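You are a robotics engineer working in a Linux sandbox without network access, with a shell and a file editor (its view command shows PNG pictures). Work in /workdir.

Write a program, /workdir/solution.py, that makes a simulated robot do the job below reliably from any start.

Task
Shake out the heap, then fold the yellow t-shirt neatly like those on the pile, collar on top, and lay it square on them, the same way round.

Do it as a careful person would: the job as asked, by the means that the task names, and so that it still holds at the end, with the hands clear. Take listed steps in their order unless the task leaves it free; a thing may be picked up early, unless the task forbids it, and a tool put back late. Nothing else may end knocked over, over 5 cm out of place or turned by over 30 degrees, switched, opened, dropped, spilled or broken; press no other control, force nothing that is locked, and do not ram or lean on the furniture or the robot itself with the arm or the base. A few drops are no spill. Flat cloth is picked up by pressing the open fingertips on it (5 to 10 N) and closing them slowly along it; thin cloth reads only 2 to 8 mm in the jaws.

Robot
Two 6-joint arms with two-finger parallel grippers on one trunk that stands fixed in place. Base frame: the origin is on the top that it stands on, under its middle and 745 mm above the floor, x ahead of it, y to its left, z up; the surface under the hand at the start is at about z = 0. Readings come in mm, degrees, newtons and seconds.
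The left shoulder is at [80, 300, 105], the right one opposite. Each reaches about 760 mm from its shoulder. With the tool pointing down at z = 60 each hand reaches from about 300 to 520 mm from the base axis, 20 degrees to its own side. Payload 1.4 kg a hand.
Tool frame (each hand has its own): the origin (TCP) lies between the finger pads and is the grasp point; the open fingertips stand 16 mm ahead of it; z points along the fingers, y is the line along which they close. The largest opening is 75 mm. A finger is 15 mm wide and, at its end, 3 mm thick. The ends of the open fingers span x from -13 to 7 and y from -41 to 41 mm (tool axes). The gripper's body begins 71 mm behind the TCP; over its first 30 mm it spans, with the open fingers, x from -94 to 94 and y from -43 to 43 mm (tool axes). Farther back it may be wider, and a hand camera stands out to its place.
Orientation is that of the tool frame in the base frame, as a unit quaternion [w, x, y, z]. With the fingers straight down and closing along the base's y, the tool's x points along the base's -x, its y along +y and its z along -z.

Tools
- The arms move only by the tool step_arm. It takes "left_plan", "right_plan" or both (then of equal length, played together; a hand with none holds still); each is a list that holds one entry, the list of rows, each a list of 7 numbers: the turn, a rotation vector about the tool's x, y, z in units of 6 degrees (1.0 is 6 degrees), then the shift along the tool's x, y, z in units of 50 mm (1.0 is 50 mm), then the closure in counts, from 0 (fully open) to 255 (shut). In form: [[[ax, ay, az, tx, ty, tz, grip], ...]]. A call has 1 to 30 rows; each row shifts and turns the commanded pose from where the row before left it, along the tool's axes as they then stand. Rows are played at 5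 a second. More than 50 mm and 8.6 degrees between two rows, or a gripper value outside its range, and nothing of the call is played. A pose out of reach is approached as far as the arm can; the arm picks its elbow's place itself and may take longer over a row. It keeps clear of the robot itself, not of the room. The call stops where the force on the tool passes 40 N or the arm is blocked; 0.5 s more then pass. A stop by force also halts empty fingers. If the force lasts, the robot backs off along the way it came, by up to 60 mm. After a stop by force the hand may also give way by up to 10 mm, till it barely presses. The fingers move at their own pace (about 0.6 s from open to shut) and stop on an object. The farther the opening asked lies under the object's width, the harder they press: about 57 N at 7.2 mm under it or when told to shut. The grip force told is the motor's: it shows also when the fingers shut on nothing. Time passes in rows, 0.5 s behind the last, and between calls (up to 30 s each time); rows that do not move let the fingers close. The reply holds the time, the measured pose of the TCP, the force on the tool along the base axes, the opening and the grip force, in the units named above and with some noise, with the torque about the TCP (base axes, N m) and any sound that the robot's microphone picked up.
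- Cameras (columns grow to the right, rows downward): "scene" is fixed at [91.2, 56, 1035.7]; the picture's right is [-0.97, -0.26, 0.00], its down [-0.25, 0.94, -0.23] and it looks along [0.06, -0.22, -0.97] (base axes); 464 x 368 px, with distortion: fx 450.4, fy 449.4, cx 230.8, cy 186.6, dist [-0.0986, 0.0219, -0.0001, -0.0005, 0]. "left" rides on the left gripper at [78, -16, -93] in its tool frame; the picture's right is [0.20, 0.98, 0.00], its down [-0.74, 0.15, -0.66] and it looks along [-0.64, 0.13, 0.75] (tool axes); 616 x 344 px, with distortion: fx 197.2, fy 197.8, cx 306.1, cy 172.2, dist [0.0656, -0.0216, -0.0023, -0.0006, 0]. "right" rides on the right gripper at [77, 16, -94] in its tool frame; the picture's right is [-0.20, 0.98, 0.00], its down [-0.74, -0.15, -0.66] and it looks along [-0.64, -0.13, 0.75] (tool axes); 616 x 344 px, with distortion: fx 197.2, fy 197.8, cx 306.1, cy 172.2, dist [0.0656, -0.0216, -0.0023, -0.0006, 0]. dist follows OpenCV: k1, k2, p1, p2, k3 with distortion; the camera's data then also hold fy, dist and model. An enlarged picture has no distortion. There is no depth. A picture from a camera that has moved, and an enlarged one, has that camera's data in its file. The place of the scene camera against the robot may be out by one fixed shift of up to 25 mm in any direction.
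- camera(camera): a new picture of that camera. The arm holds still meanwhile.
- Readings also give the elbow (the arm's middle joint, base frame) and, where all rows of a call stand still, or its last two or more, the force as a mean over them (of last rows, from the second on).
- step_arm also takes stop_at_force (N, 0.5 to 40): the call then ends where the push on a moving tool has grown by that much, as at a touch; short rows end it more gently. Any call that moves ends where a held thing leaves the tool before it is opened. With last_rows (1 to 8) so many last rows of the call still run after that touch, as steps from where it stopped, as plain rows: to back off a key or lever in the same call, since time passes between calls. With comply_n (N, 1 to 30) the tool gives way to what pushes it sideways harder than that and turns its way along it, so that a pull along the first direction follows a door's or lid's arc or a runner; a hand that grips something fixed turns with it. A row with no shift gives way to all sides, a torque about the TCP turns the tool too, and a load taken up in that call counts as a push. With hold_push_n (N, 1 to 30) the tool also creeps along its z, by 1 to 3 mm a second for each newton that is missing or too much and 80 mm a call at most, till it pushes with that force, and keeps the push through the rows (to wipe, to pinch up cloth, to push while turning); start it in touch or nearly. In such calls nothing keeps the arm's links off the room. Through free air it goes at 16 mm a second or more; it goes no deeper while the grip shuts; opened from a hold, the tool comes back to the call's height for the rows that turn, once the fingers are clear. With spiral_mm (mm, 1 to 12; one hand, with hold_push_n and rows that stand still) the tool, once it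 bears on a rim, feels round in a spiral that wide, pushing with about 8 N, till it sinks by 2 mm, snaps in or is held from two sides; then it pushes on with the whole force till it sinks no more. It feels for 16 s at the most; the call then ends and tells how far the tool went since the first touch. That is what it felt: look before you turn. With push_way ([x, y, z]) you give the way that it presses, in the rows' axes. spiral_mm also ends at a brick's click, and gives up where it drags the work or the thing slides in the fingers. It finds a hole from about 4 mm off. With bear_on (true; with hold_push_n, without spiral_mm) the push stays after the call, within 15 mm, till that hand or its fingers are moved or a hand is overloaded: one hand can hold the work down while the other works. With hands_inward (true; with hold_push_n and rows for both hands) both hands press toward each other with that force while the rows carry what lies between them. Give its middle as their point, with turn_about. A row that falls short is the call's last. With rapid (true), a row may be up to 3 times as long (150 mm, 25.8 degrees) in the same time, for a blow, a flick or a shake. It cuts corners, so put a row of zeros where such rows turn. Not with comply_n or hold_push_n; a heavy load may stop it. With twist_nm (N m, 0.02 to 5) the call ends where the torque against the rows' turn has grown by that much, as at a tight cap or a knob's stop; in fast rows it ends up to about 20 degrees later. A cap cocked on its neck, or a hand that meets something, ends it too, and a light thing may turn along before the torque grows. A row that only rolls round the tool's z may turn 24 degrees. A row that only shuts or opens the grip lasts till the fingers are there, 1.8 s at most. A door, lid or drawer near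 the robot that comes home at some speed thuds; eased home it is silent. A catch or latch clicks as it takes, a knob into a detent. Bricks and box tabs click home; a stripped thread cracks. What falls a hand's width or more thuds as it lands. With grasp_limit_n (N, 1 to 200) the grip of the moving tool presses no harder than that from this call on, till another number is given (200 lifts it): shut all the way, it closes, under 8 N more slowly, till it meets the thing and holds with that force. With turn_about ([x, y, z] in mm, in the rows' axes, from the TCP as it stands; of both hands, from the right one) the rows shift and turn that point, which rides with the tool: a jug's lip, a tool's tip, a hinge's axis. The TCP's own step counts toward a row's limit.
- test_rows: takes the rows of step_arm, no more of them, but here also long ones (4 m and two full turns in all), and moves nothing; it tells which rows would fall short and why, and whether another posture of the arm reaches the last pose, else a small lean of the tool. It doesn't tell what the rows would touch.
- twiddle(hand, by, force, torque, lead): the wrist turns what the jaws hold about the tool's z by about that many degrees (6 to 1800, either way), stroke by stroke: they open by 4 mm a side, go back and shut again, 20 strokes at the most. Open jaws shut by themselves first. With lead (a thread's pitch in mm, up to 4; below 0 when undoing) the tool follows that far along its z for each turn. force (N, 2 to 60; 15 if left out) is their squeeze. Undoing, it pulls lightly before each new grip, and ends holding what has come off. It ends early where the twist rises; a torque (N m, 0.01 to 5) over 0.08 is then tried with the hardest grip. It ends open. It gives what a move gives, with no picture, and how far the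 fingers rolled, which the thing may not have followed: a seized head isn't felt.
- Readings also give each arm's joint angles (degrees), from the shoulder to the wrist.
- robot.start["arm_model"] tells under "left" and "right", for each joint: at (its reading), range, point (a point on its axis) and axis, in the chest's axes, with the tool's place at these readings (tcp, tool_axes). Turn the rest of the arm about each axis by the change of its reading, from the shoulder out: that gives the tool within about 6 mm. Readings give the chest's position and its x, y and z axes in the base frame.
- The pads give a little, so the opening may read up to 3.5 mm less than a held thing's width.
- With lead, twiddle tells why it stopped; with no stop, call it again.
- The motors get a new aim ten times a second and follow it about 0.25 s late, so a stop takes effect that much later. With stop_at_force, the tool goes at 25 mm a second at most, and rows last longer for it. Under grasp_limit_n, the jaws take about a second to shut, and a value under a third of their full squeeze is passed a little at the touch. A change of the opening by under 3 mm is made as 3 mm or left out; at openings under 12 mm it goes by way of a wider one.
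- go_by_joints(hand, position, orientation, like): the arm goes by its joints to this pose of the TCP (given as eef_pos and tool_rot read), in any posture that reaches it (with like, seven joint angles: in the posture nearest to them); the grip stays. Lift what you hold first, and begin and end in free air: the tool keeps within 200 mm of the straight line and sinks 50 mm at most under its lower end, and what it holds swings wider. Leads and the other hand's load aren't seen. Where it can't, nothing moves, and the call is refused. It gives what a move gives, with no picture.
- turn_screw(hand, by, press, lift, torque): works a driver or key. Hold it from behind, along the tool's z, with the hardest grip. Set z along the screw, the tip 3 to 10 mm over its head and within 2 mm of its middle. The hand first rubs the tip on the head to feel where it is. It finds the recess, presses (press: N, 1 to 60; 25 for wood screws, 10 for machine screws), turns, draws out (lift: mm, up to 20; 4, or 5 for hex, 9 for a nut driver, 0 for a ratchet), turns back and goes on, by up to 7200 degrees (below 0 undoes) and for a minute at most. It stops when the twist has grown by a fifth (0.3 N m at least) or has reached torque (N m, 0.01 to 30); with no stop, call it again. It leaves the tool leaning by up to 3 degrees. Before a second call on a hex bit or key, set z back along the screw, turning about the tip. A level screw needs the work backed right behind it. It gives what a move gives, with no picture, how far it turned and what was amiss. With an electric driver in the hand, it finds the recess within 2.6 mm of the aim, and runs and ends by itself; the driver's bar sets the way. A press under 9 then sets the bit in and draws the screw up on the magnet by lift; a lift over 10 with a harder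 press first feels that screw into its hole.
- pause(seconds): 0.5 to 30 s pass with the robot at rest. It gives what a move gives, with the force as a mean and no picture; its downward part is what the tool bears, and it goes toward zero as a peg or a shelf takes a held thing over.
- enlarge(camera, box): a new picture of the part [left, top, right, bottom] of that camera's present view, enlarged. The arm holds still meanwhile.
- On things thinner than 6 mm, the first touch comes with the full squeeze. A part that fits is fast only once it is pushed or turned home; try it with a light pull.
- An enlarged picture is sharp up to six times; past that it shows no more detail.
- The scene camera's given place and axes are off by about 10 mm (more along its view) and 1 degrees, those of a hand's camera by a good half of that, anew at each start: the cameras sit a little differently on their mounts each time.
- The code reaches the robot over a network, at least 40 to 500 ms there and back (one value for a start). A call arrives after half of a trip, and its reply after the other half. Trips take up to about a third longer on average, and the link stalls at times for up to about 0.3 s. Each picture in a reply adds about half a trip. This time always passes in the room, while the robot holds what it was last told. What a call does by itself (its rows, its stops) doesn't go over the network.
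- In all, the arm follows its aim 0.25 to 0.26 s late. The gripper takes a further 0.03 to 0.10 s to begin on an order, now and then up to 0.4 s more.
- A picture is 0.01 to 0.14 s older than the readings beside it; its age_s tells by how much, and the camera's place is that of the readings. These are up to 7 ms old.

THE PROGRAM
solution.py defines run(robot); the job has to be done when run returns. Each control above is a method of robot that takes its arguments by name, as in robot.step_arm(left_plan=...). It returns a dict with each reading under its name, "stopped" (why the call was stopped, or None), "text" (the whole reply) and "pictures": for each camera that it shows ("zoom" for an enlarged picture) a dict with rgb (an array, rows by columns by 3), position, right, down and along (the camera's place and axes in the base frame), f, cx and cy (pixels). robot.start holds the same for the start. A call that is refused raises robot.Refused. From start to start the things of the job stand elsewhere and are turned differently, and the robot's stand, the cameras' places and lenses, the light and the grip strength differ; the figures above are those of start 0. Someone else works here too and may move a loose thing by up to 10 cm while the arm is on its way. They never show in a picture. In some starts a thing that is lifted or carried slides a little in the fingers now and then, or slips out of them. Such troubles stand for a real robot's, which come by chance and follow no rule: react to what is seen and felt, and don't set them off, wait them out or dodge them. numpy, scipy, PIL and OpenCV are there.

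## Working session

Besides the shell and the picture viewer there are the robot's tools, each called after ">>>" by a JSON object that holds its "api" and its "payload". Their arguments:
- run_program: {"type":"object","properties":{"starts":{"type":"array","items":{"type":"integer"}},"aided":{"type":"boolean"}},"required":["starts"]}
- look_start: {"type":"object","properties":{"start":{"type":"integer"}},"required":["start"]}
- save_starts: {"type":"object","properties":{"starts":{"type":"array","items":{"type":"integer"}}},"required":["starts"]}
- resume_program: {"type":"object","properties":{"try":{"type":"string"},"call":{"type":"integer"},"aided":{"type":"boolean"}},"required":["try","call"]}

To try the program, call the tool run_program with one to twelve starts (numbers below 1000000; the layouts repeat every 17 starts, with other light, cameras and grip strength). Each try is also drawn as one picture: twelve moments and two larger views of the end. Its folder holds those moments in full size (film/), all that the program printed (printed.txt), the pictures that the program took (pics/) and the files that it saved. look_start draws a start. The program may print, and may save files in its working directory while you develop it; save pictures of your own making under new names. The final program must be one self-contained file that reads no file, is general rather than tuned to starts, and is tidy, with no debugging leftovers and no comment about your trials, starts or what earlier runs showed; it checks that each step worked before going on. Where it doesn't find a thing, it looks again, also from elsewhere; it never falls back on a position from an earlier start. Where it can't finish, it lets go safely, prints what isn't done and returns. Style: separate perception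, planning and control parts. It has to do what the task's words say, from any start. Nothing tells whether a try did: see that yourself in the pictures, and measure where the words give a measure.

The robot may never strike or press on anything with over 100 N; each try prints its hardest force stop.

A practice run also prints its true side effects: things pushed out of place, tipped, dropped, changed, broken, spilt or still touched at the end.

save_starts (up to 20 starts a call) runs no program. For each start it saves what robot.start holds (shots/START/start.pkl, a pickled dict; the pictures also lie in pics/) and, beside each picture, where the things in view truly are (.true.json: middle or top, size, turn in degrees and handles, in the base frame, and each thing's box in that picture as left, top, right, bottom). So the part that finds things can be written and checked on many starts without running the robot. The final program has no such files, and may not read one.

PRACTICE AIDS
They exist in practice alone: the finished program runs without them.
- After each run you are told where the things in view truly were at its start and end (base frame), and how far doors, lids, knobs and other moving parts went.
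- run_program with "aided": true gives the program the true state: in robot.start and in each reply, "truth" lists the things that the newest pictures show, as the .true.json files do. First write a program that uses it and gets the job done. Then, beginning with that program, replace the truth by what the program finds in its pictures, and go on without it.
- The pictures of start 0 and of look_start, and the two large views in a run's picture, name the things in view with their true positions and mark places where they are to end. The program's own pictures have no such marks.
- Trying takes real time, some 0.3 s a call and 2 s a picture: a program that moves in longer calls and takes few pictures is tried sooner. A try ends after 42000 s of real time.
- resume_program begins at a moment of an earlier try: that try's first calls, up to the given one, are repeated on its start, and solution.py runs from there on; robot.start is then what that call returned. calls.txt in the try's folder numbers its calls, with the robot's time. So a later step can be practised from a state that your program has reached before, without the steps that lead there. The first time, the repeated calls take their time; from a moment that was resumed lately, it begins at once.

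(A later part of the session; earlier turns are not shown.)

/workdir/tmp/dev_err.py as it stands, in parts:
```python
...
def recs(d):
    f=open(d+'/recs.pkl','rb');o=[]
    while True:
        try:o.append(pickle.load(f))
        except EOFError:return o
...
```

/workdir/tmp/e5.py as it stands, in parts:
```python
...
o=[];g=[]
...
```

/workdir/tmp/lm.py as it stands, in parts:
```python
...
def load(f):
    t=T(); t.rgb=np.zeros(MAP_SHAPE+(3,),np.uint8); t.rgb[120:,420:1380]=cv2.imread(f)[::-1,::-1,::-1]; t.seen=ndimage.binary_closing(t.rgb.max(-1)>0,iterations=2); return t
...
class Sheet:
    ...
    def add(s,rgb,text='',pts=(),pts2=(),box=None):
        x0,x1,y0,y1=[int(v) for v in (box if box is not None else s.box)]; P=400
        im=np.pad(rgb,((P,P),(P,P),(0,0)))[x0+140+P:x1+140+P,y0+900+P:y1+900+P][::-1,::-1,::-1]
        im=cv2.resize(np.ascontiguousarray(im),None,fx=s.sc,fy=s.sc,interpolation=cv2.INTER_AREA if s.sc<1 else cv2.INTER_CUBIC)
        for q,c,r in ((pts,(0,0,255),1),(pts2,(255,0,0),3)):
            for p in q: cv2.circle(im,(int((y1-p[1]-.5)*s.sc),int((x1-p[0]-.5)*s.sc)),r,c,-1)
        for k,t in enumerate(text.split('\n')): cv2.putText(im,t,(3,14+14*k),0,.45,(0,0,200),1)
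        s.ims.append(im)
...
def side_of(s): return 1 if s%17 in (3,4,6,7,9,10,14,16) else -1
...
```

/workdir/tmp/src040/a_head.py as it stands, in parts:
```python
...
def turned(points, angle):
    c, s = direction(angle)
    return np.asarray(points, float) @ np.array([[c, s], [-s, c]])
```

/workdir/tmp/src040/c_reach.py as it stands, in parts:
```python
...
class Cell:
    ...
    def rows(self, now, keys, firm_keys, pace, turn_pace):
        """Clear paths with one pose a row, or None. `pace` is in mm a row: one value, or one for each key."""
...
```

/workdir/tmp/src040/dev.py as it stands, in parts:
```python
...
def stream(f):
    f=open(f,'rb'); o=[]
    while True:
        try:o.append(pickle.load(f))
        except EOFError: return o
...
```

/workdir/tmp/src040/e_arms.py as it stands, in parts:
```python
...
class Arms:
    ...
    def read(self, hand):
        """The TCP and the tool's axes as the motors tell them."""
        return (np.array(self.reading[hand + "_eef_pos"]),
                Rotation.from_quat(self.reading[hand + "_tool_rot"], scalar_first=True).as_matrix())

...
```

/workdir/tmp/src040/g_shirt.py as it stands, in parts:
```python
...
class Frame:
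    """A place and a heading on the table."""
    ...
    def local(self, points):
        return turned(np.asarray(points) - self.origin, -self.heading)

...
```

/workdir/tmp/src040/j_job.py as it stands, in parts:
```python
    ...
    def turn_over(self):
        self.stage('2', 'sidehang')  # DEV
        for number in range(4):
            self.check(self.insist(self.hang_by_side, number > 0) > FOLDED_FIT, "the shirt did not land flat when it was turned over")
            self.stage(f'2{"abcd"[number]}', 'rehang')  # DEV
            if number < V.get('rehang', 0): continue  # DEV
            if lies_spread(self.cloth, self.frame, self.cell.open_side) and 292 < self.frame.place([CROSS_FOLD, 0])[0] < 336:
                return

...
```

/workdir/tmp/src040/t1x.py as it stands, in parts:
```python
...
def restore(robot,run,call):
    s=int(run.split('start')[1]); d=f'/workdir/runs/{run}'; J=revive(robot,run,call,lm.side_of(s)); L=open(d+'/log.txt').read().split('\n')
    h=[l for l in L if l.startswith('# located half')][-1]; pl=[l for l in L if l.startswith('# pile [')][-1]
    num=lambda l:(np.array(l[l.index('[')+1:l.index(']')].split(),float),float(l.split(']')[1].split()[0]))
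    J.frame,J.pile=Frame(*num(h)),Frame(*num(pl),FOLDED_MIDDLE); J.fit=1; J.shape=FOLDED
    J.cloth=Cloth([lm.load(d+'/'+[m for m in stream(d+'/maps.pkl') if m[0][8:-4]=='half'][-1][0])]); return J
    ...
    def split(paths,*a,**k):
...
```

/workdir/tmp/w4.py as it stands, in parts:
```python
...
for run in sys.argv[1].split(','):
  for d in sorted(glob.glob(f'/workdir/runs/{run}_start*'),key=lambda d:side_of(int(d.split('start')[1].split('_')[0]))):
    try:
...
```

```bash
cd /workdir/tmp; cat > w5.py <<'EOF'
# w5.py RUN/start,... names [scale] : maps with the fitted pattern (red) 
from lm import *
sc=float(sys.argv[3]) if len(sys.argv)>3 else .62; rows=[]
for a in sys.argv[1].split(','):
    run,s=a.split('/'); d=f'/workdir/runs/{run}_start{s}'; S=Sheet(sc,(90,650,-290,290)); M=[m for m in stream(d+'/maps.pkl') if m[0][8:-4] in sys.argv[2].split(',')]
    M=[m for k,m in enumerate(M) if not(m[0][8:-4]=='hem' and k+1<len(M) and M[k+1][0][8:-4]=='hem')]
    for f,marks,lines,truth in M[:5]:
        y=[t for t in truth or [] if 'yellow' in t['name']]
        S.add(load(d+'/'+f).rgb,a+' '+f[4:-4],lines[1] if len(lines)>1 else (),y[0]['own_corners']+[y[0]['neck']] if y else ())
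    while len(S.ims)<5: S.ims.append(S.ims[0]*0)
    rows.append(np.hstack(S.ims))
cv2.imwrite('a.png',np.vstack(rows))
EOF
python w5.py 040/187,040/192,040/199,040/189 hem,side,tuck,half
```

```text
(no output)
```

View /workdir/tmp/a.png

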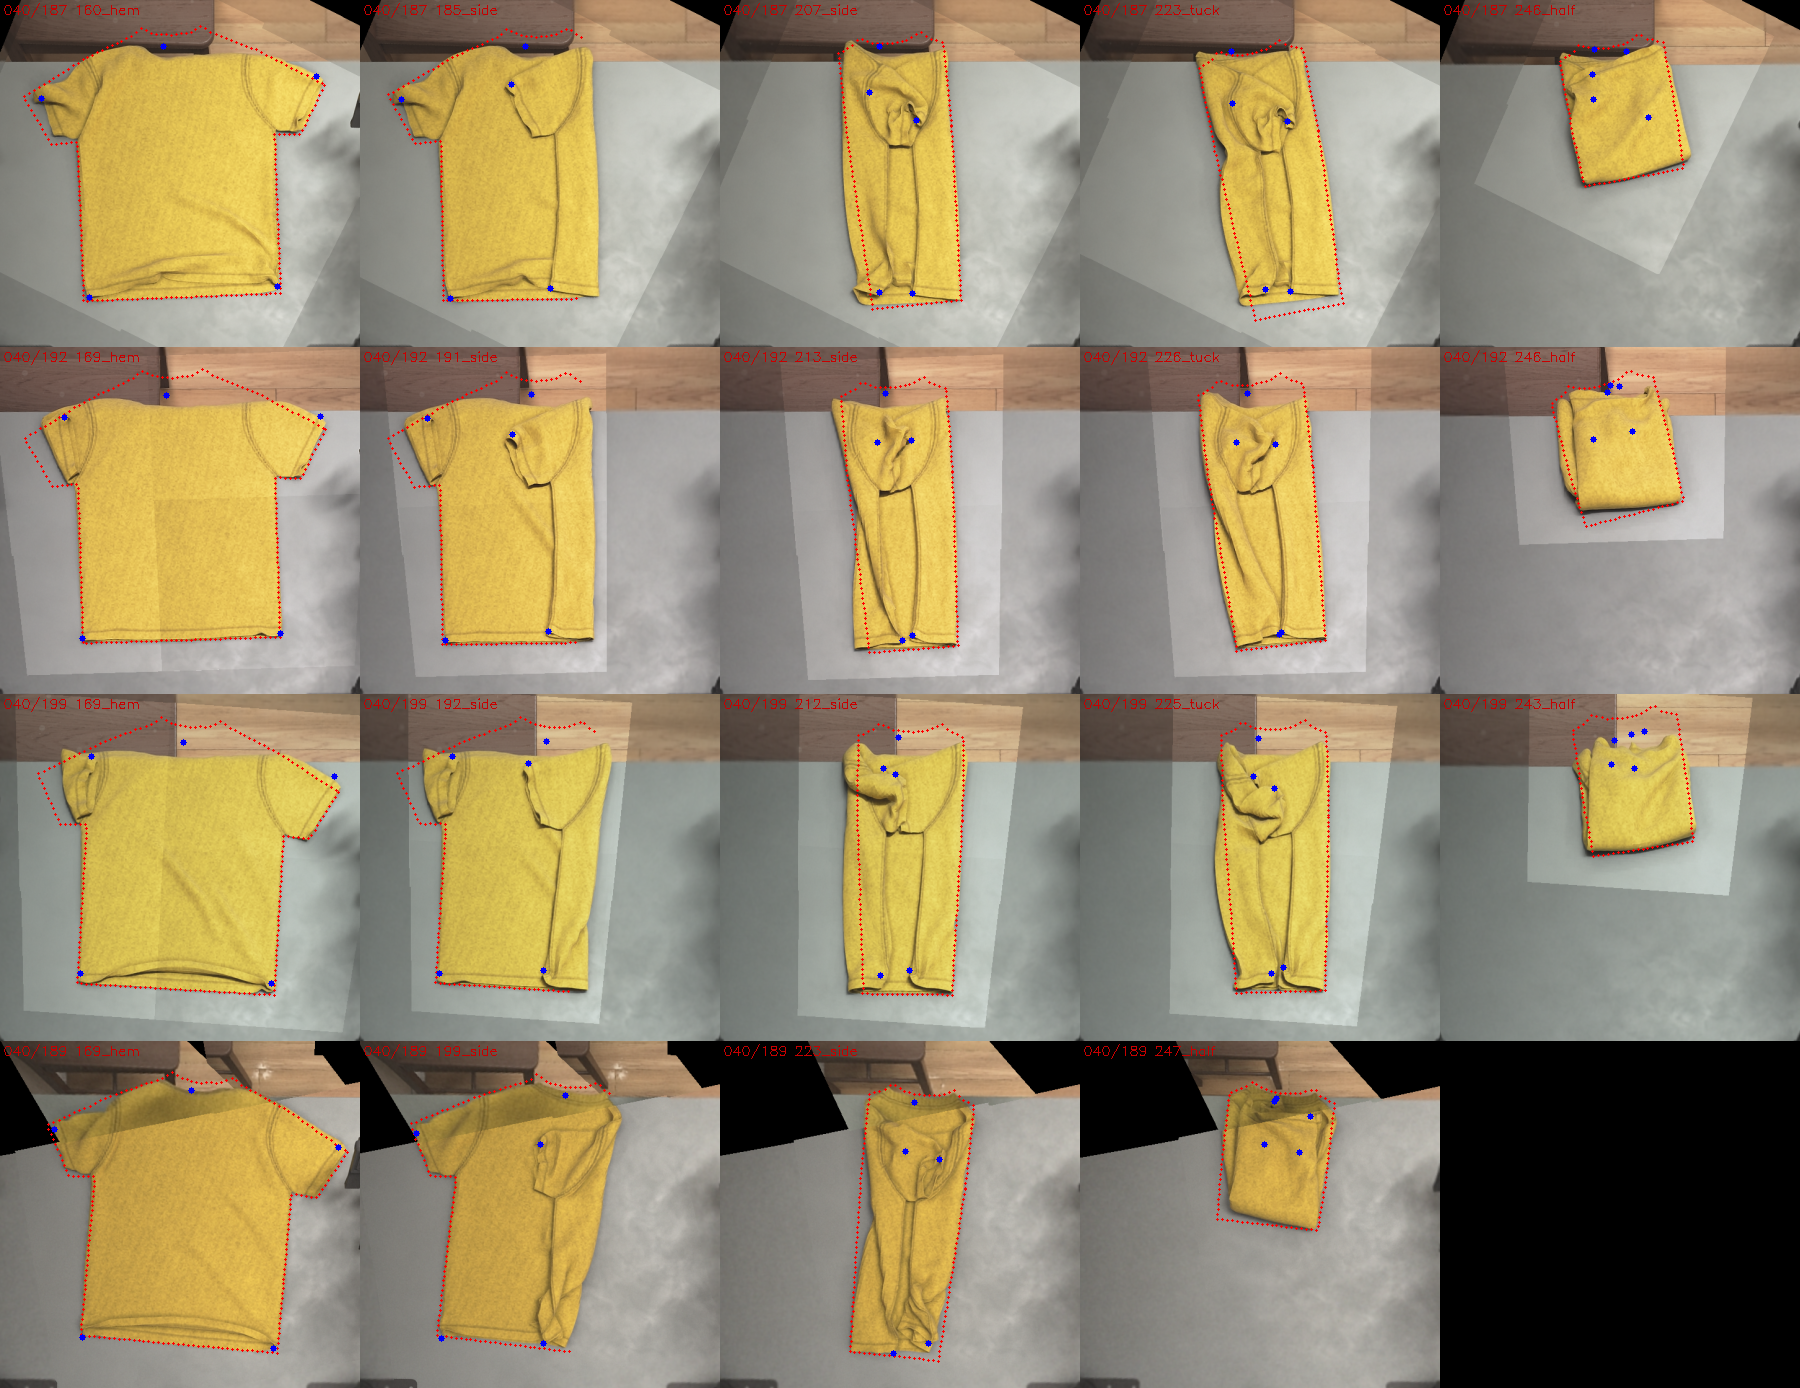

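```bash
cd /workdir/tmp; cat > w6.py <<'EOF'
# true neck: its move in the world from stage to stage, and where the fitted frame has it (should be 423,0)
from lm import *
for run in sys.argv[1].split(','):
  for d in sorted(glob.glob(f'/workdir/runs/{run}_start*'),key=lambda d:side_of(int(d.split('start')[1].split('_')[0]))):
    s=int(d.split('start')[1].split('_')[0]); L=[l for l in open(d+'/log.txt').read().split('\n') if l.startswith('# located')]
    M=[m for m in stream(d+'/maps.pkl') if m[0][8:-4] in('cuff','hem','flank','side','tuck','half','sidehang','rehang','over')]; o=[]; p=None
    if len(L)!=len(M): print(s,'?',len(L),len(M)); continue
    for l,m in zip(L,M):
        name=m[0][8:-4]; F=Frame(np.array(l[l.index('[')+1:l.index(']')].split(),float),float(l.split(']')[1].split()[0])); y=[t for t in m[3] if 'yellow' in t['name']]
        if not y: continue
        N=np.array(y[0]['neck'][:2])
        if name in('hem','sidehang','rehang','cuff'): o=['%s x%.0f %.0f,%.0f'%(name[:4],N[0],*F.local(N))]; F0=F
        else: o.append('%s mv %.0f,%.0f in %.0f,%.0f hd%+.0f'%(name,*turned(N-p,-F0.heading),*F.local(N),F.heading-F0.heading))
        p=N
        if name=='half': break
    print(run,s,' | '.join(o))
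EOF
python w6.py 037,038,040
```

```text
037 158 hem x569 423,4 | side mv -11,-20 in 417,-14 hd-1 | side mv -10,16 in 424,-10 hd+4 | tuck mv -2,-8 in 426,-3 hd-6 | half mv -9,-1 in 428,-3 hd-5
037 153 hem x571 411,9 | side mv 0,-13 in 415,-30 hd+1 | side mv -1,2 in 414,-30 hd+2 | half mv 3,4 in 405,-36 hd+7
037 154 hem x571 428,-2 | side mv -14,-10 in 419,-6 hd-2 | side mv -10,11 in 426,4 hd+0 | half mv 3,0 in 428,2 hd-1
037 165 hem x571 433,14 | side mv -4,-16 in 431,4 hd-1 | side mv -3,8 in 432,-7 hd+3 | tuck mv 3,1 in 435,-5 hd+4 | half mv 2,5 in 427,-6 hd+8
037 157 reha x298 413,-16 | side mv -2,11 in 413,-8 hd+1 | tuck mv 0,0 in 413,-5 hd-1 | half mv 2,-5 in 418,-1 hd-4
037 159 reha x328 424,-14 | side mv 0,20 in 427,-2 hd+3 | half mv -10,-6 in 419,-16 hd+5
037 167 reha x306 404,-19 | side mv 1,11 in 412,-9 hd+1 | half mv 0,0 in 413,-6 hd+0
037 169 side x301 422,-5 | side mv -2,8 in 420,-3 hd+2 | tuck mv -2,-2 in 420,3 hd-2 | half mv -1,-9 in 420,-5 hd+0
037 162 reha x336 412,-3 | side mv 2,4 in 416,7 hd-0 | tuck mv -1,-2 in 411,10 hd-4 | half mv 1,-8 in 410,-8 hd-4
037 160 side x293 422,-9 | side mv 2,3 in 429,-9 hd+6 | half mv -0,-8 in 425,0 hd+4
037 163 side x315 420,-4 | side mv -1,18 in 424,0 hd+3 | half mv -36,-16 in 424,2 hd+4
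037 156 side x308 415,-2 | side mv -3,7 in 416,-5 hd+3 | half mv 2,-10 in 411,-0 hd-2
038 178 hem x585 424,1 | side mv -15,-15 in 413,-11 hd-1 | side mv -6,16 in 417,-4 hd+1 | half mv 2,4 in 413,2 hd+2
038 185 hem x576 431,-5 | side mv -13,-13 in 421,-16 hd+0 | side mv -6,8 in 425,-22 hd+3 | half mv 6,1 in 425,-13 hd-0
038 172 hem x568 416,21 | side mv -5,-8 in 420,15 hd-1 | side mv -16,15 in 417,26 hd+1 | tuck mv -3,-9 in 416,25 hd-1 | half mv -4,-1 in 411,25 hd-2
038 181 hem x561 425,12 | side mv -20,-17 in 411,-5 hd+0 | side mv -2,4 in 419,-0 hd+0 | tuck mv -3,12 in 418,-2 hd+3 | half mv 5,3 in 411,12 hd-3
038 177 reha x309 425,-5 | side mv -3,16 in 429,3 hd+2 | half mv 11,-6 in 435,11 hd-2
038 184 reha x304 420,-19 | side mv -3,12 in 422,-7 hd-0 | half mv -5,-3 in 416,0 hd+0
038 179 reha x314 409,-13 | side mv -0,21 in 419,2 hd+2 | half mv -7,2 in 413,13 hd+3
038 186 reha x310 401,-1 | side mv -3,12 in 410,6 hd+1 | half mv -1,0 in 411,6 hd+1
038 180 side x308 427,-0 | side mv -2,6 in 430,11 hd+0 | half mv 1,-8 in 426,9 hd-2
038 174 reha x315 414,-9 | side mv -3,12 in 415,1 hd+1 | half mv 3,-3 in 418,7 hd+0
038 176 reha x307 426,-20 | side mv -1,13 in 427,-10 hd+1 | half mv 4,-8 in 427,-11 hd-1
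038 173 side x301 414,-16 | side mv -1,15 in 417,-11 hd+2 | half mv -2,-7 in 414,-2 hd-3
040 187 hem x574 405,13 | side mv -0,-2 in 408,21 hd-1 | side mv 1,9 in 421,18 hd+4 | tuck mv -7,13 in 433,28 hd+8 | half mv 2,-4 in 424,27 hd+8
040 189 hem x569 409,17 | side mv -6,-24 in 409,-0 hd-2 | side mv -12,17 in 411,12 hd-1 | half mv 5,-4 in 413,8 hd-1
040 199 hem x571 398,11 | side mv 2,-4 in 401,6 hd-0 | side mv 5,12 in 414,20 hd+3 | tuck mv -2,1 in 409,25 hd+5 | half mv -3,6 in 390,21 hd+12
040 188 cuff x288 220,-44
040 192 hem x572 396,12 | side mv 1,-8 in 402,10 hd-1 | side mv 2,10 in 416,14 hd+3 | tuck mv -0,-4 in 411,6 hd+5 | half mv 1,1 in 411,-6 hd+13
040 203 side x275 408,-10 | side mv -2,7 in 409,-4 hd+1 | half mv 3,-6 in 410,-3 hd-1
040 193 reha x282 428,-24 | side mv -1,6 in 428,-17 hd-0 | half mv -3,-9 in 426,-19 hd-5
040 190 side x294 413,-5 | side mv -3,3 in 415,2 hd-0 | half mv -1,-6 in 411,2 hd+3
040 191 reha x290 409,-19 | side mv -1,9 in 411,-12 hd+0 | half mv -1,-5 in 412,-13 hd-3
040 197 reha x280 409,-15 | side mv 4,21 in 415,-7 hd+2 | side mv 1,5 in 419,-4 hd+3 | half mv 3,-15 in 419,-1 hd-2
040 194 side x304 420,-6 | side mv -1,6 in 417,-2 hd+1 | half mv 5,-12 in 412,8 hd-2
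040 196 side x295 410,-8 | side mv -2,10 in 417,-5 hd+1 | half mv -1,-8 in 412,3 hd-3
```

```bash
cd /workdir/tmp; for s in 187 196 203; do echo == $s; grep "^# \(pile \|goal\|back\|margins\|down\|pushed\|Setback\|j_job\|NoWay\|.*NoWay\)" ../runs/040_start$s/log.txt | cut -c1-230; cat ../runs/040_start$s/printed.txt | tr -s ' ' | head -3; done; python - <<'EOF'
import sys; sys.path.insert(0,'/workdir/src')
from dev import *
R={r[0]:r for r in stream('/workdir/runs/040_start188/recs.pkl')}
for n in (71,72):
    for h in ('left','right'): print(n,h,(np.array(R[n][2][h+'_plan'][0])*[6,6,6,50,50,50,1]).round().tolist(),R[n][3][h+'_joint angles'])
print(R[72][3]['text'][:900])
EOF
```

```text
== 187
# pile at [ 395.8 -517.3] 28334.0 [ 371.8 -608.6]
# pile [ 350.8 -642.1] -165.6 0.97 36637.0 [290.  -0.] [('t-s', 237.0, -42.0, 73.0), ('pin', 345.0, -627.0, 105.0), ('gre', 335.0, -640.0, 102.0), ('oar', 341.0, -633.0, 103.0)]
# pile [ 343.5 -630.5] -166.1 0.94 35448.0 [290.2  -0.6] [('t-s', 463.0, -8.0, 45.0), ('pin', 345.0, -627.0, 105.0), ('gre', 335.0, -640.0, 102.0), ('oar', 341.0, -633.0, 103.0)]
# goal [ 365.  -243.3] -181.40205681986413
# pile [ 386.5 -248.3] -177.5 0.98 36390.0 [287.2   1.4] [('t-s', 463.0, -8.0, 45.0), ('pin', 390.0, -246.0, 92.0), ('gre', 380.0, -252.0, 89.0), ('oar', 385.0, -252.0, 91.0)]
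# margins [14.1  3.6  8.9 11.3] [302.2  18.6] [('t-s', 401.0, -255.0, 108.0), ('pin', 397.0, -246.0, 93.0), ('gre', 386.0, -252.0, 90.0), ('oar', 392.0, -252.0, 91.0)]
# down [ 342.  -162.     7.9] [2.3 1.4 3.9]
# pushed [ 301.1 -314.8    6.4] [ 351.3 -275.1    0. ] [ 21.2   6.6 -31.9] [ 14.2   5.9 -23.3] [1.6 5.3 8.2]
# back [ 369.5 -375.7] -166 -> [ 387.7 -370.7] -153 0.92 [('t-s', 403.0, -373.0, 105.0), ('pin', 396.0, -366.0, 117.0), ('gre', 390.0, -372.0, 115.0), ('oar', 395.0, -372.0, 114.0)]
# down [ 377.5 -213.6   -2.4] [1.8 2.2 5.1]
# pushed [ 423.5 -379.8   -3.2] [ 426.5 -385.2    0. ] [ 14.6   5.9 -22.5] [ 14.6   6.  -23.2] [-3.3  3.   2.4]
# back [ 392.1 -499.5] -165 -> [ 405.6 -488.2] -163 1.0 [('t-s', 418.0, -498.0, 103.0), ('pin', 413.0, -491.0, 107.0), ('gre', 403.0, -503.0, 105.0), ('oar', 410.0, -496.0, 104.0)]
# down [ 413.4 -334.7   -3. ] [-2.3  0.4  4.7]
# pushed [ 407.6 -515.6   -3.3] [ 408.6 -525.9    0. ] [ 14.3   6.1 -21.5] [ 14.4   6.  -23.2] [-0.9  8.6  8.5]
# back [ 383.5 -637.6] -166 -> [ 408.5 -620.9] -164 1.0 [('t-s', 418.0, -629.0, 101.0), ('pin', 412.0, -622.0, 107.0), ('gre', 403.0, -634.0, 105.0), ('oar', 410.0, -628.0, 104.0)]
Not done: the pile is not quite back in its place.
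 
== 196
# pile at [201.6 564.5] 25542.0 [ 88.8 598.6]
# pile [ 61.2 596.1] -15.4 0.97 36637.0 [293.3   0.1] [('t-s', 258.0, 33.0, 73.0), ('pin', 55.0, 583.0, -104.0), ('gre', 64.0, 583.0, -107.0), ('oar', 61.0, 586.0, -106.0)]
# pile [ 56.4 588.8] -15.6 0.97 36561.0 [292.8   0.3] [('t-s', 307.0, -119.0, 43.0), ('pin', 55.0, 583.0, -104.0), ('gre', 64.0, 583.0, -107.0), ('oar', 61.0, 586.0, -106.0)]
# goal [414.7 123.6] 8.4466009490597
# pile [411.8 137.1] 8.1 0.97 36251.0 [292.6   1.1] [('t-s', 307.0, -119.0, 43.0), ('pin', 416.0, 139.0, -81.0), ('gre', 426.0, 151.0, -84.0), ('oar', 419.0, 145.0, -83.0)]
# margins [ -2.1   5.2 -24.8  10.1] [307.4  10.3] [('t-s', 406.0, 140.0, 93.0), ('pin', 415.0, 139.0, -81.0), ('gre', 426.0, 151.0, -84.0), ('oar', 419.0, 145.0, -83.0)]
# down [456.5   3.2  -2.2] [ 1.9 -1.3  4.9]
# pushed [385.2 181.3  -1. ] [375.1 186.2   1.5] [ 0.4 16.6 22.1] [ 1.2 15.5 24.3] [ 3.5 -3.6  8.6]
# back [350.  287.7] 1 -> [373.5 281.3] 3 0.99 [('t-s', 366.0, 287.0, 93.0), ('pin', 376.0, 285.0, -87.0), ('gre', 386.0, 291.0, -90.0), ('oar', 380.0, 292.0, -89.0)]
# down [422.2 140.6   0.2] [-1.9  0.1  3.6]
# pushed [348.3 319.9   1.1] [345.  333.9   0. ] [ 2.7  0.9 21.5] [ 1.2 -0.5 24. ] [ 0.3 -1.1  1.2]
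# back [299.9 435. ] 1 -> [343.9 418.5] 1 0.97 [('t-s', 331.0, 427.0, 92.0), ('pin', 341.0, 425.0, -89.0), ('gre', 351.0, 430.0, -92.0), ('oar', 345.0, 434.0, -91.0)]
# down [399.3 274.4  -1.3] [-0.2 -1.9  4.7]
# pushed [370.9 373.    0.3] [352.8 413.9   0. ] [ 3.9  2.6 17. ] [ 1.8 -0.8 24. ] [-2.3  0.  -0.2]
# back [296.6 514.2] 2 -> [319.9 479.3] 5 0.78 [('t-s', 312.0, 486.0, 92.0), ('pin', 322.0, 485.0, -85.0), ('gre', 334.0, 493.0, -88.0), ('oar', 324.0, 497.0, -86.0)]
# down [379.7 339.7  -0.6] [ 2.  -1.6  5.6]
Not done: the shirt slipped from the fingers.
 
== 203
# pile at [169.7 579.2] 31835.0 [129.8 558.1]
# pile [148.3 588.1] -3.6 1.0 38878.0 [287.5   1. ] [('t-s', 342.0, 52.0, 73.0), ('pin', 149.0, 578.0, -96.0), ('gre', 159.0, 575.0, -98.0), ('oar', 154.0, 582.0, -97.0)]
# pile [154.  575.5] -4.9 0.97 36979.0 [289.5   1.3] [('t-s', 285.0, -126.0, 51.0), ('pin', 149.0, 578.0, -96.0), ('gre', 159.0, 575.0, -98.0), ('oar', 154.0, 582.0, -97.0)]
# goal [413.9 130.8] 17.08159151730976
# pile [412.7 149.6] 15.7 0.98 36308.0 [289.5   1.3] [('t-s', 285.0, -126.0, 51.0), ('pin', 407.0, 150.0, -75.0), ('gre', 416.0, 163.0, -78.0), ('oar', 409.0, 157.0, -76.0)]
# margins [-1.3  4.9 -5.3 10.6] [317.9   8.8] [('t-s', 401.0, 148.0, 98.0), ('pin', 407.0, 150.0, -75.0), ('gre', 416.0, 163.0, -78.0), ('oar', 409.0, 157.0, -76.0)]
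# down [466.1  19.4  -4.5] [ 1.4 -0.1  3.9]
# pushed [394.8 184.6  -1.9] [387.3 196.4   2.2] [12.7 19.8 26.6] [13.2 17.9 28.8] [ 1.1 -5.4 10.9]
# back [346.5 291.6] 13 -> [364.8 285.2] 12 0.96 [('t-s', 354.0, 282.0, 98.0), ('pin', 360.0, 283.0, -78.0), ('gre', 370.0, 297.0, -81.0), ('oar', 363.0, 293.0, -79.0)]
# down [423.2 148.7  -3.1] [-0.7 -1.5  5.4]
# pushed [335.7 321.2   5. ] [336.8 335.8   0. ] [11.5 -5.1 23. ] [11.3 -4.7 23.5] [ 2.4 -1.6  1.1]
# back [289.4 430.3] 11 -> [310.  413.4] 11 0.99 [('t-s', 303.0, 410.0, 98.0), ('pin', 309.0, 412.0, -81.0), ('gre', 320.0, 424.0, -84.0), ('oar', 312.0, 421.0, -82.0)]
# down [375.9 278.7  -3.9] [-1.7  0.   3.3]
# pushed [275.4 471.    7.2] [271.8 483.3   0. ] [11.9 -4.8 23. ] [11.6 -4.8 23.5] [ 1.9 -2.  -0.1]
# back [214.  575.5] 12 -> [238.4 548.3] 10 0.95 [('t-s', 236.0, 556.0, 97.0), ('pin', 242.0, 557.0, -79.0), ('gre', 255.0, 566.0, -83.0), ('oar', 257.0, 543.0, -81.0)]
# down [419.8 502.3  -1.9] [ 3.9 -0.5  6.8]
# pushed [312.3 494.   -3.7] [271.6 494.9   0.4] [92.4 -8.9  3.7] [ 89.4 -17.    4.2] [10.   0.6  9.2]
# back [145.4 573.3] -1 -> [164.8 564.3] 1 1.0 [('t-s', 152.0, 570.0, 97.0), ('pin', 159.0, 570.0, -89.0), ('gre', 170.0, 570.0, -93.0), ('oar', 170.0, 555.0, -91.0)]
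The shirt lies folded on the pile.
 
71 left [[-0.0, -0.0, 0.0, -0.0, -8.0, -0.0, 181.0], [-0.0, -0.0, 0.0, -0.0, -8.0, -0.0, 124.0], [-0.0, -0.0, 0.0, -0.0, -8.0, -0.0, 83.0]] [39.9, -27.6, 0.0, 150.4, 37.4, 69.0, -46.5]
71 right [[0.0, 0.0, 0.0, 0.0, 8.0, -0.0, 181.0], [0.0, 0.0, 0.0, 0.0, 8.0, -0.0, 123.0], [0.0, 0.0, 0.0, 0.0, 8.0, -0.0, 83.0]] [61.4, -1.8, 0.0, 132.5, 55.5, 91.0, -14.7]
72 left [[12.0, 0.0, -3.0, -0.0, -11.0, -0.0, 83.0], [11.0, -3.0, -2.0, 0.0, -12.0, 2.0, 83.0], [13.0, -10.0, -1.0, -11.0, -12.0, -16.0, 83.0], [6.0, -7.0, 0.0, -13.0, -15.0, -11.0, 83.0]] [30.0, -11.1, 0.0, 139.5, 50.0, 57.5, -60.7]
72 right [[-1.0, 10.0, 0.0, 0.0, 10.0, -1.0, 83.0], [-0.0, 6.0, 0.0, 0.0, 11.0, 0.0, 83.0], [0.0, 3.0, 0.0, 8.0, 4.0, -21.0, 83.0], [0.0, 0.0, 0.0, 9.0, 4.0, -20.0, 83.0]] [66.5, 11.2, 0.0, 123.9, 65.8, 92.0, -9.0]
time_s: 133.1
left_eef_pos: [190.7, 158.5, 23.6]
left_tool_rot: [0.088, 0.686, 0.672, -0.266]
left_contact_force: [1.0, 4.6, 18.9]
left_ft_torque: [0.06, -0.47, 0.09]
left_finger_gap: 50.2
left_grip_force: 0.0
left_joint angles: [30.0, -11.1, 0.0, 139.5, 50.0, 57.5, -60.7]
left_elbow: [33.0, 315.1, 364.1]
right_eef_pos: [135.9, -157.6, 24.2]
right_tool_rot: [-0.15, -0.604, 0.776, -0.102]
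right_contact_force: [0.2, 1.7, 0.6]
right_ft_torque: [0.0, -0.04, -0.02]
right_finger_gap: 50.6
right_grip_force: 0.0
right_joint angles: [66.5, 11.2, 0.0, 123.9, 65.8, 92.0, -9.0]
right_elbow: [88.9, -234.3, 364.0]
left joints allow a turn about the tool's z of: [50.0, -200.0]
right joints allow a turn about the tool's z of: [130.0, -110.0]
chest position: [-0.1, 0.0, 105.0]
chest axes: [[1.0, 0.0, 0.0001], [0.0, 1.0, 0.0001], [-0.0001, -0.0001, 1.0]]
stops so far: 1, the hardest at 47 N
stopped in row
```

```bash
cd /workdir; ls; ls src tmp | head -150; wc -l src/*.py
```

```text
pics
runs
shots
solution.py
src
start0
tmp
src:
__pycache__
a_head.py
b_sight.py
c_reach.py
ctl0.py
d_calib.py
dev.py
e_arms.py
f_station.py
g_shirt.py
h_moves.py
i_plans.py
j_job.py
kin.py
resume.py
t1x.py
x_ops.py

tmp:
__pycache__
a.png
b.png
body.pkl
brief.sh
build.py
built.py
c1.py
c10.py
c11.py
c12.py
c13.py
c14.py
c15.py
c16.py
c17.py
c18.py
c2.py
c3.pkl
c3.py
c4.py
c5.py
c6.py
c7.py
c8.py
c9.py
d1.py
d2.py
d3.py
d4.py
d5.py
d6.py
d7.py
d8.py
d9.py
dev_err.py
devbuild.py
dry.sh
drybuilt.py
e1.py
e10.py
e11.py
e12.py
e13.py
e14.py
e14_1.pkl
e14_10.pkl
e14_11.pkl
e14_12.pkl
e14_13.pkl
e14_14.pkl
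e14_15.pkl
e14_3.pkl
e14_7.pkl
e14_8.pkl
e14_9.pkl
e15.py
e16.py
e17.py
e18.py
e19.py
e2.py
e20.py
e21.py
e22.py
e23.py
e24.py
e29.py
e29b.py
e29c.py
e29d.py
e3.py
e31.py
e32.py
e33.py
e34.py
e35.py
e36.py
e37.py
e38.py
e39.py
e39b.py
e4.py
e40.py
e41.py
e42.py
e43.py
e44.py
e45.py
e46.py
e47.py
e5.py
e6.py
e7.py
e8.py
e9.py
ed.py
err.txt
f1.py
f2.py
f3.py
f_start0
f_start1
f_start10
f_start11
f_start12
f_start13
f_start14
f_start15
f_start16
f_start2
f_start20
f_start21
f_start22
f_start23
f_start24
f_start26
f_start27
f_start3
f_start31
f_start33
f_start4
f_start5
f_start6
f_start7
f_start8
f_start9
fake.py
fin.py
g.py
    65 src/a_head.py
   177 src/b_sight.py
   342 src/c_reach.py
    41 src/ctl0.py
   157 src/d_calib.py
    89 src/dev.py
   121 src/e_arms.py
   191 src/f_station.py
   140 src/g_shirt.py
   242 src/h_moves.py
   599 src/i_plans.py
   309 src/j_job.py
    30 src/kin.py
    15 src/resume.py
    28 src/t1x.py
    38 src/x_ops.py
  2584 total
```

```bash
cd /workdir; cp solution.py tmp/sol_040_dev.py; cat tmp/sol_dev.py; echo ------; cat > tmp/sol_empty.py <<'EOF'
import sys
sys.path.insert(0, '/workdir/src')
import kin


def run(robot):
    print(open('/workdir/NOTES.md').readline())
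EOF
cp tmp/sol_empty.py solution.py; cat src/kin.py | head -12
```

```text
import sys; sys.path.insert(0,'/workdir/src')
import j_job
from dev import *
def run(robot):
    j_job.V.clear(); j_job.V.update(hangs=6,once=1)
    guarded(j_job.run)(robot)
------
import numpy as np
from scipy.spatial.transform import Rotation

SIDE = {"left": 1.0, "right": -1.0}
def ik(hand, p, R):
    w = np.asarray(p, float) - 44.0 * R[:, 0] - 166.3 * R[:, 2] - [60.0, 300.0 * SIDE[hand], 105.0]
    swing = np.arctan2(w[1], w[0])
    Rp = Rotation.from_euler("z", -swing).as_matrix() @ R
    z = Rp[:, 2]
    yaw = np.arcsin(np.clip(z[1], -1, 1))
    pitch = np.arctan2(-z[2], z[0])
    r = np.hypot(w[0], w[1]) - 20.0 - 74.0 * np.cos(pitch)
```

>>> {"api": "run_program", "payload": {"starts": [0], "aided": true}}

```text
start 0: the program ran to its end; ended at 0 s after 0 calls; force stops 0; side effects: none; picture: runs/041_start0/film.png
truly, at the start (base frame, mm): yellow t-shirt middle [237.0, -42.0, 28.0], its own corners (two of the hem, then the upper outer ends) [[299.0, -62.0, 2.0], [273.0, 26.0, 2.0], [243.0, 54.0, 1.0], [279.0, -126.0, 1.0]], the middle of its top edge [137.0, -19.0, 2.0], 21% lying open; folded pink t-shirt middle [345.0, -627.0, 39.0], turned 105.0 degrees; folded green t-shirt middle [335.0, -640.0, 18.0], turned 102.0 degrees; shirt board middle [341.0, -633.0, 4.0], turned 103.0 degrees
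truly, at the end (base frame, mm): yellow t-shirt middle [237.0, -42.0, 28.0], its own corners (two of the hem, then the upper outer ends) [[299.0, -62.0, 2.0], [273.0, 26.0, 2.0], [243.0, 54.0, 1.0], [279.0, -126.0, 1.0]], the middle of its top edge [137.0, -19.0, 2.0], 21% lying open; folded pink t-shirt middle [345.0, -627.0, 39.0], turned 105.0 degrees; folded green t-shirt middle [335.0, -640.0, 18.0], turned 102.0 degrees; shirt board middle [341.0, -633.0, 4.0], turned 103.0 degrees
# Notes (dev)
```

```bash
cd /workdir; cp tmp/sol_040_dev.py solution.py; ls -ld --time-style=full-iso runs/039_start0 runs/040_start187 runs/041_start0
```

```text
drwxr-xr-x 4 agent agent 4096 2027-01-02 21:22:54.723288093 +0000 runs/039_start0
drwxr-xr-x 4 agent agent 4096 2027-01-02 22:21:40.027456624 +0000 runs/040_start187
drwxr-xr-x 4 agent agent 4096 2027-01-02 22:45:56.983526276 +0000 runs/041_start0
```

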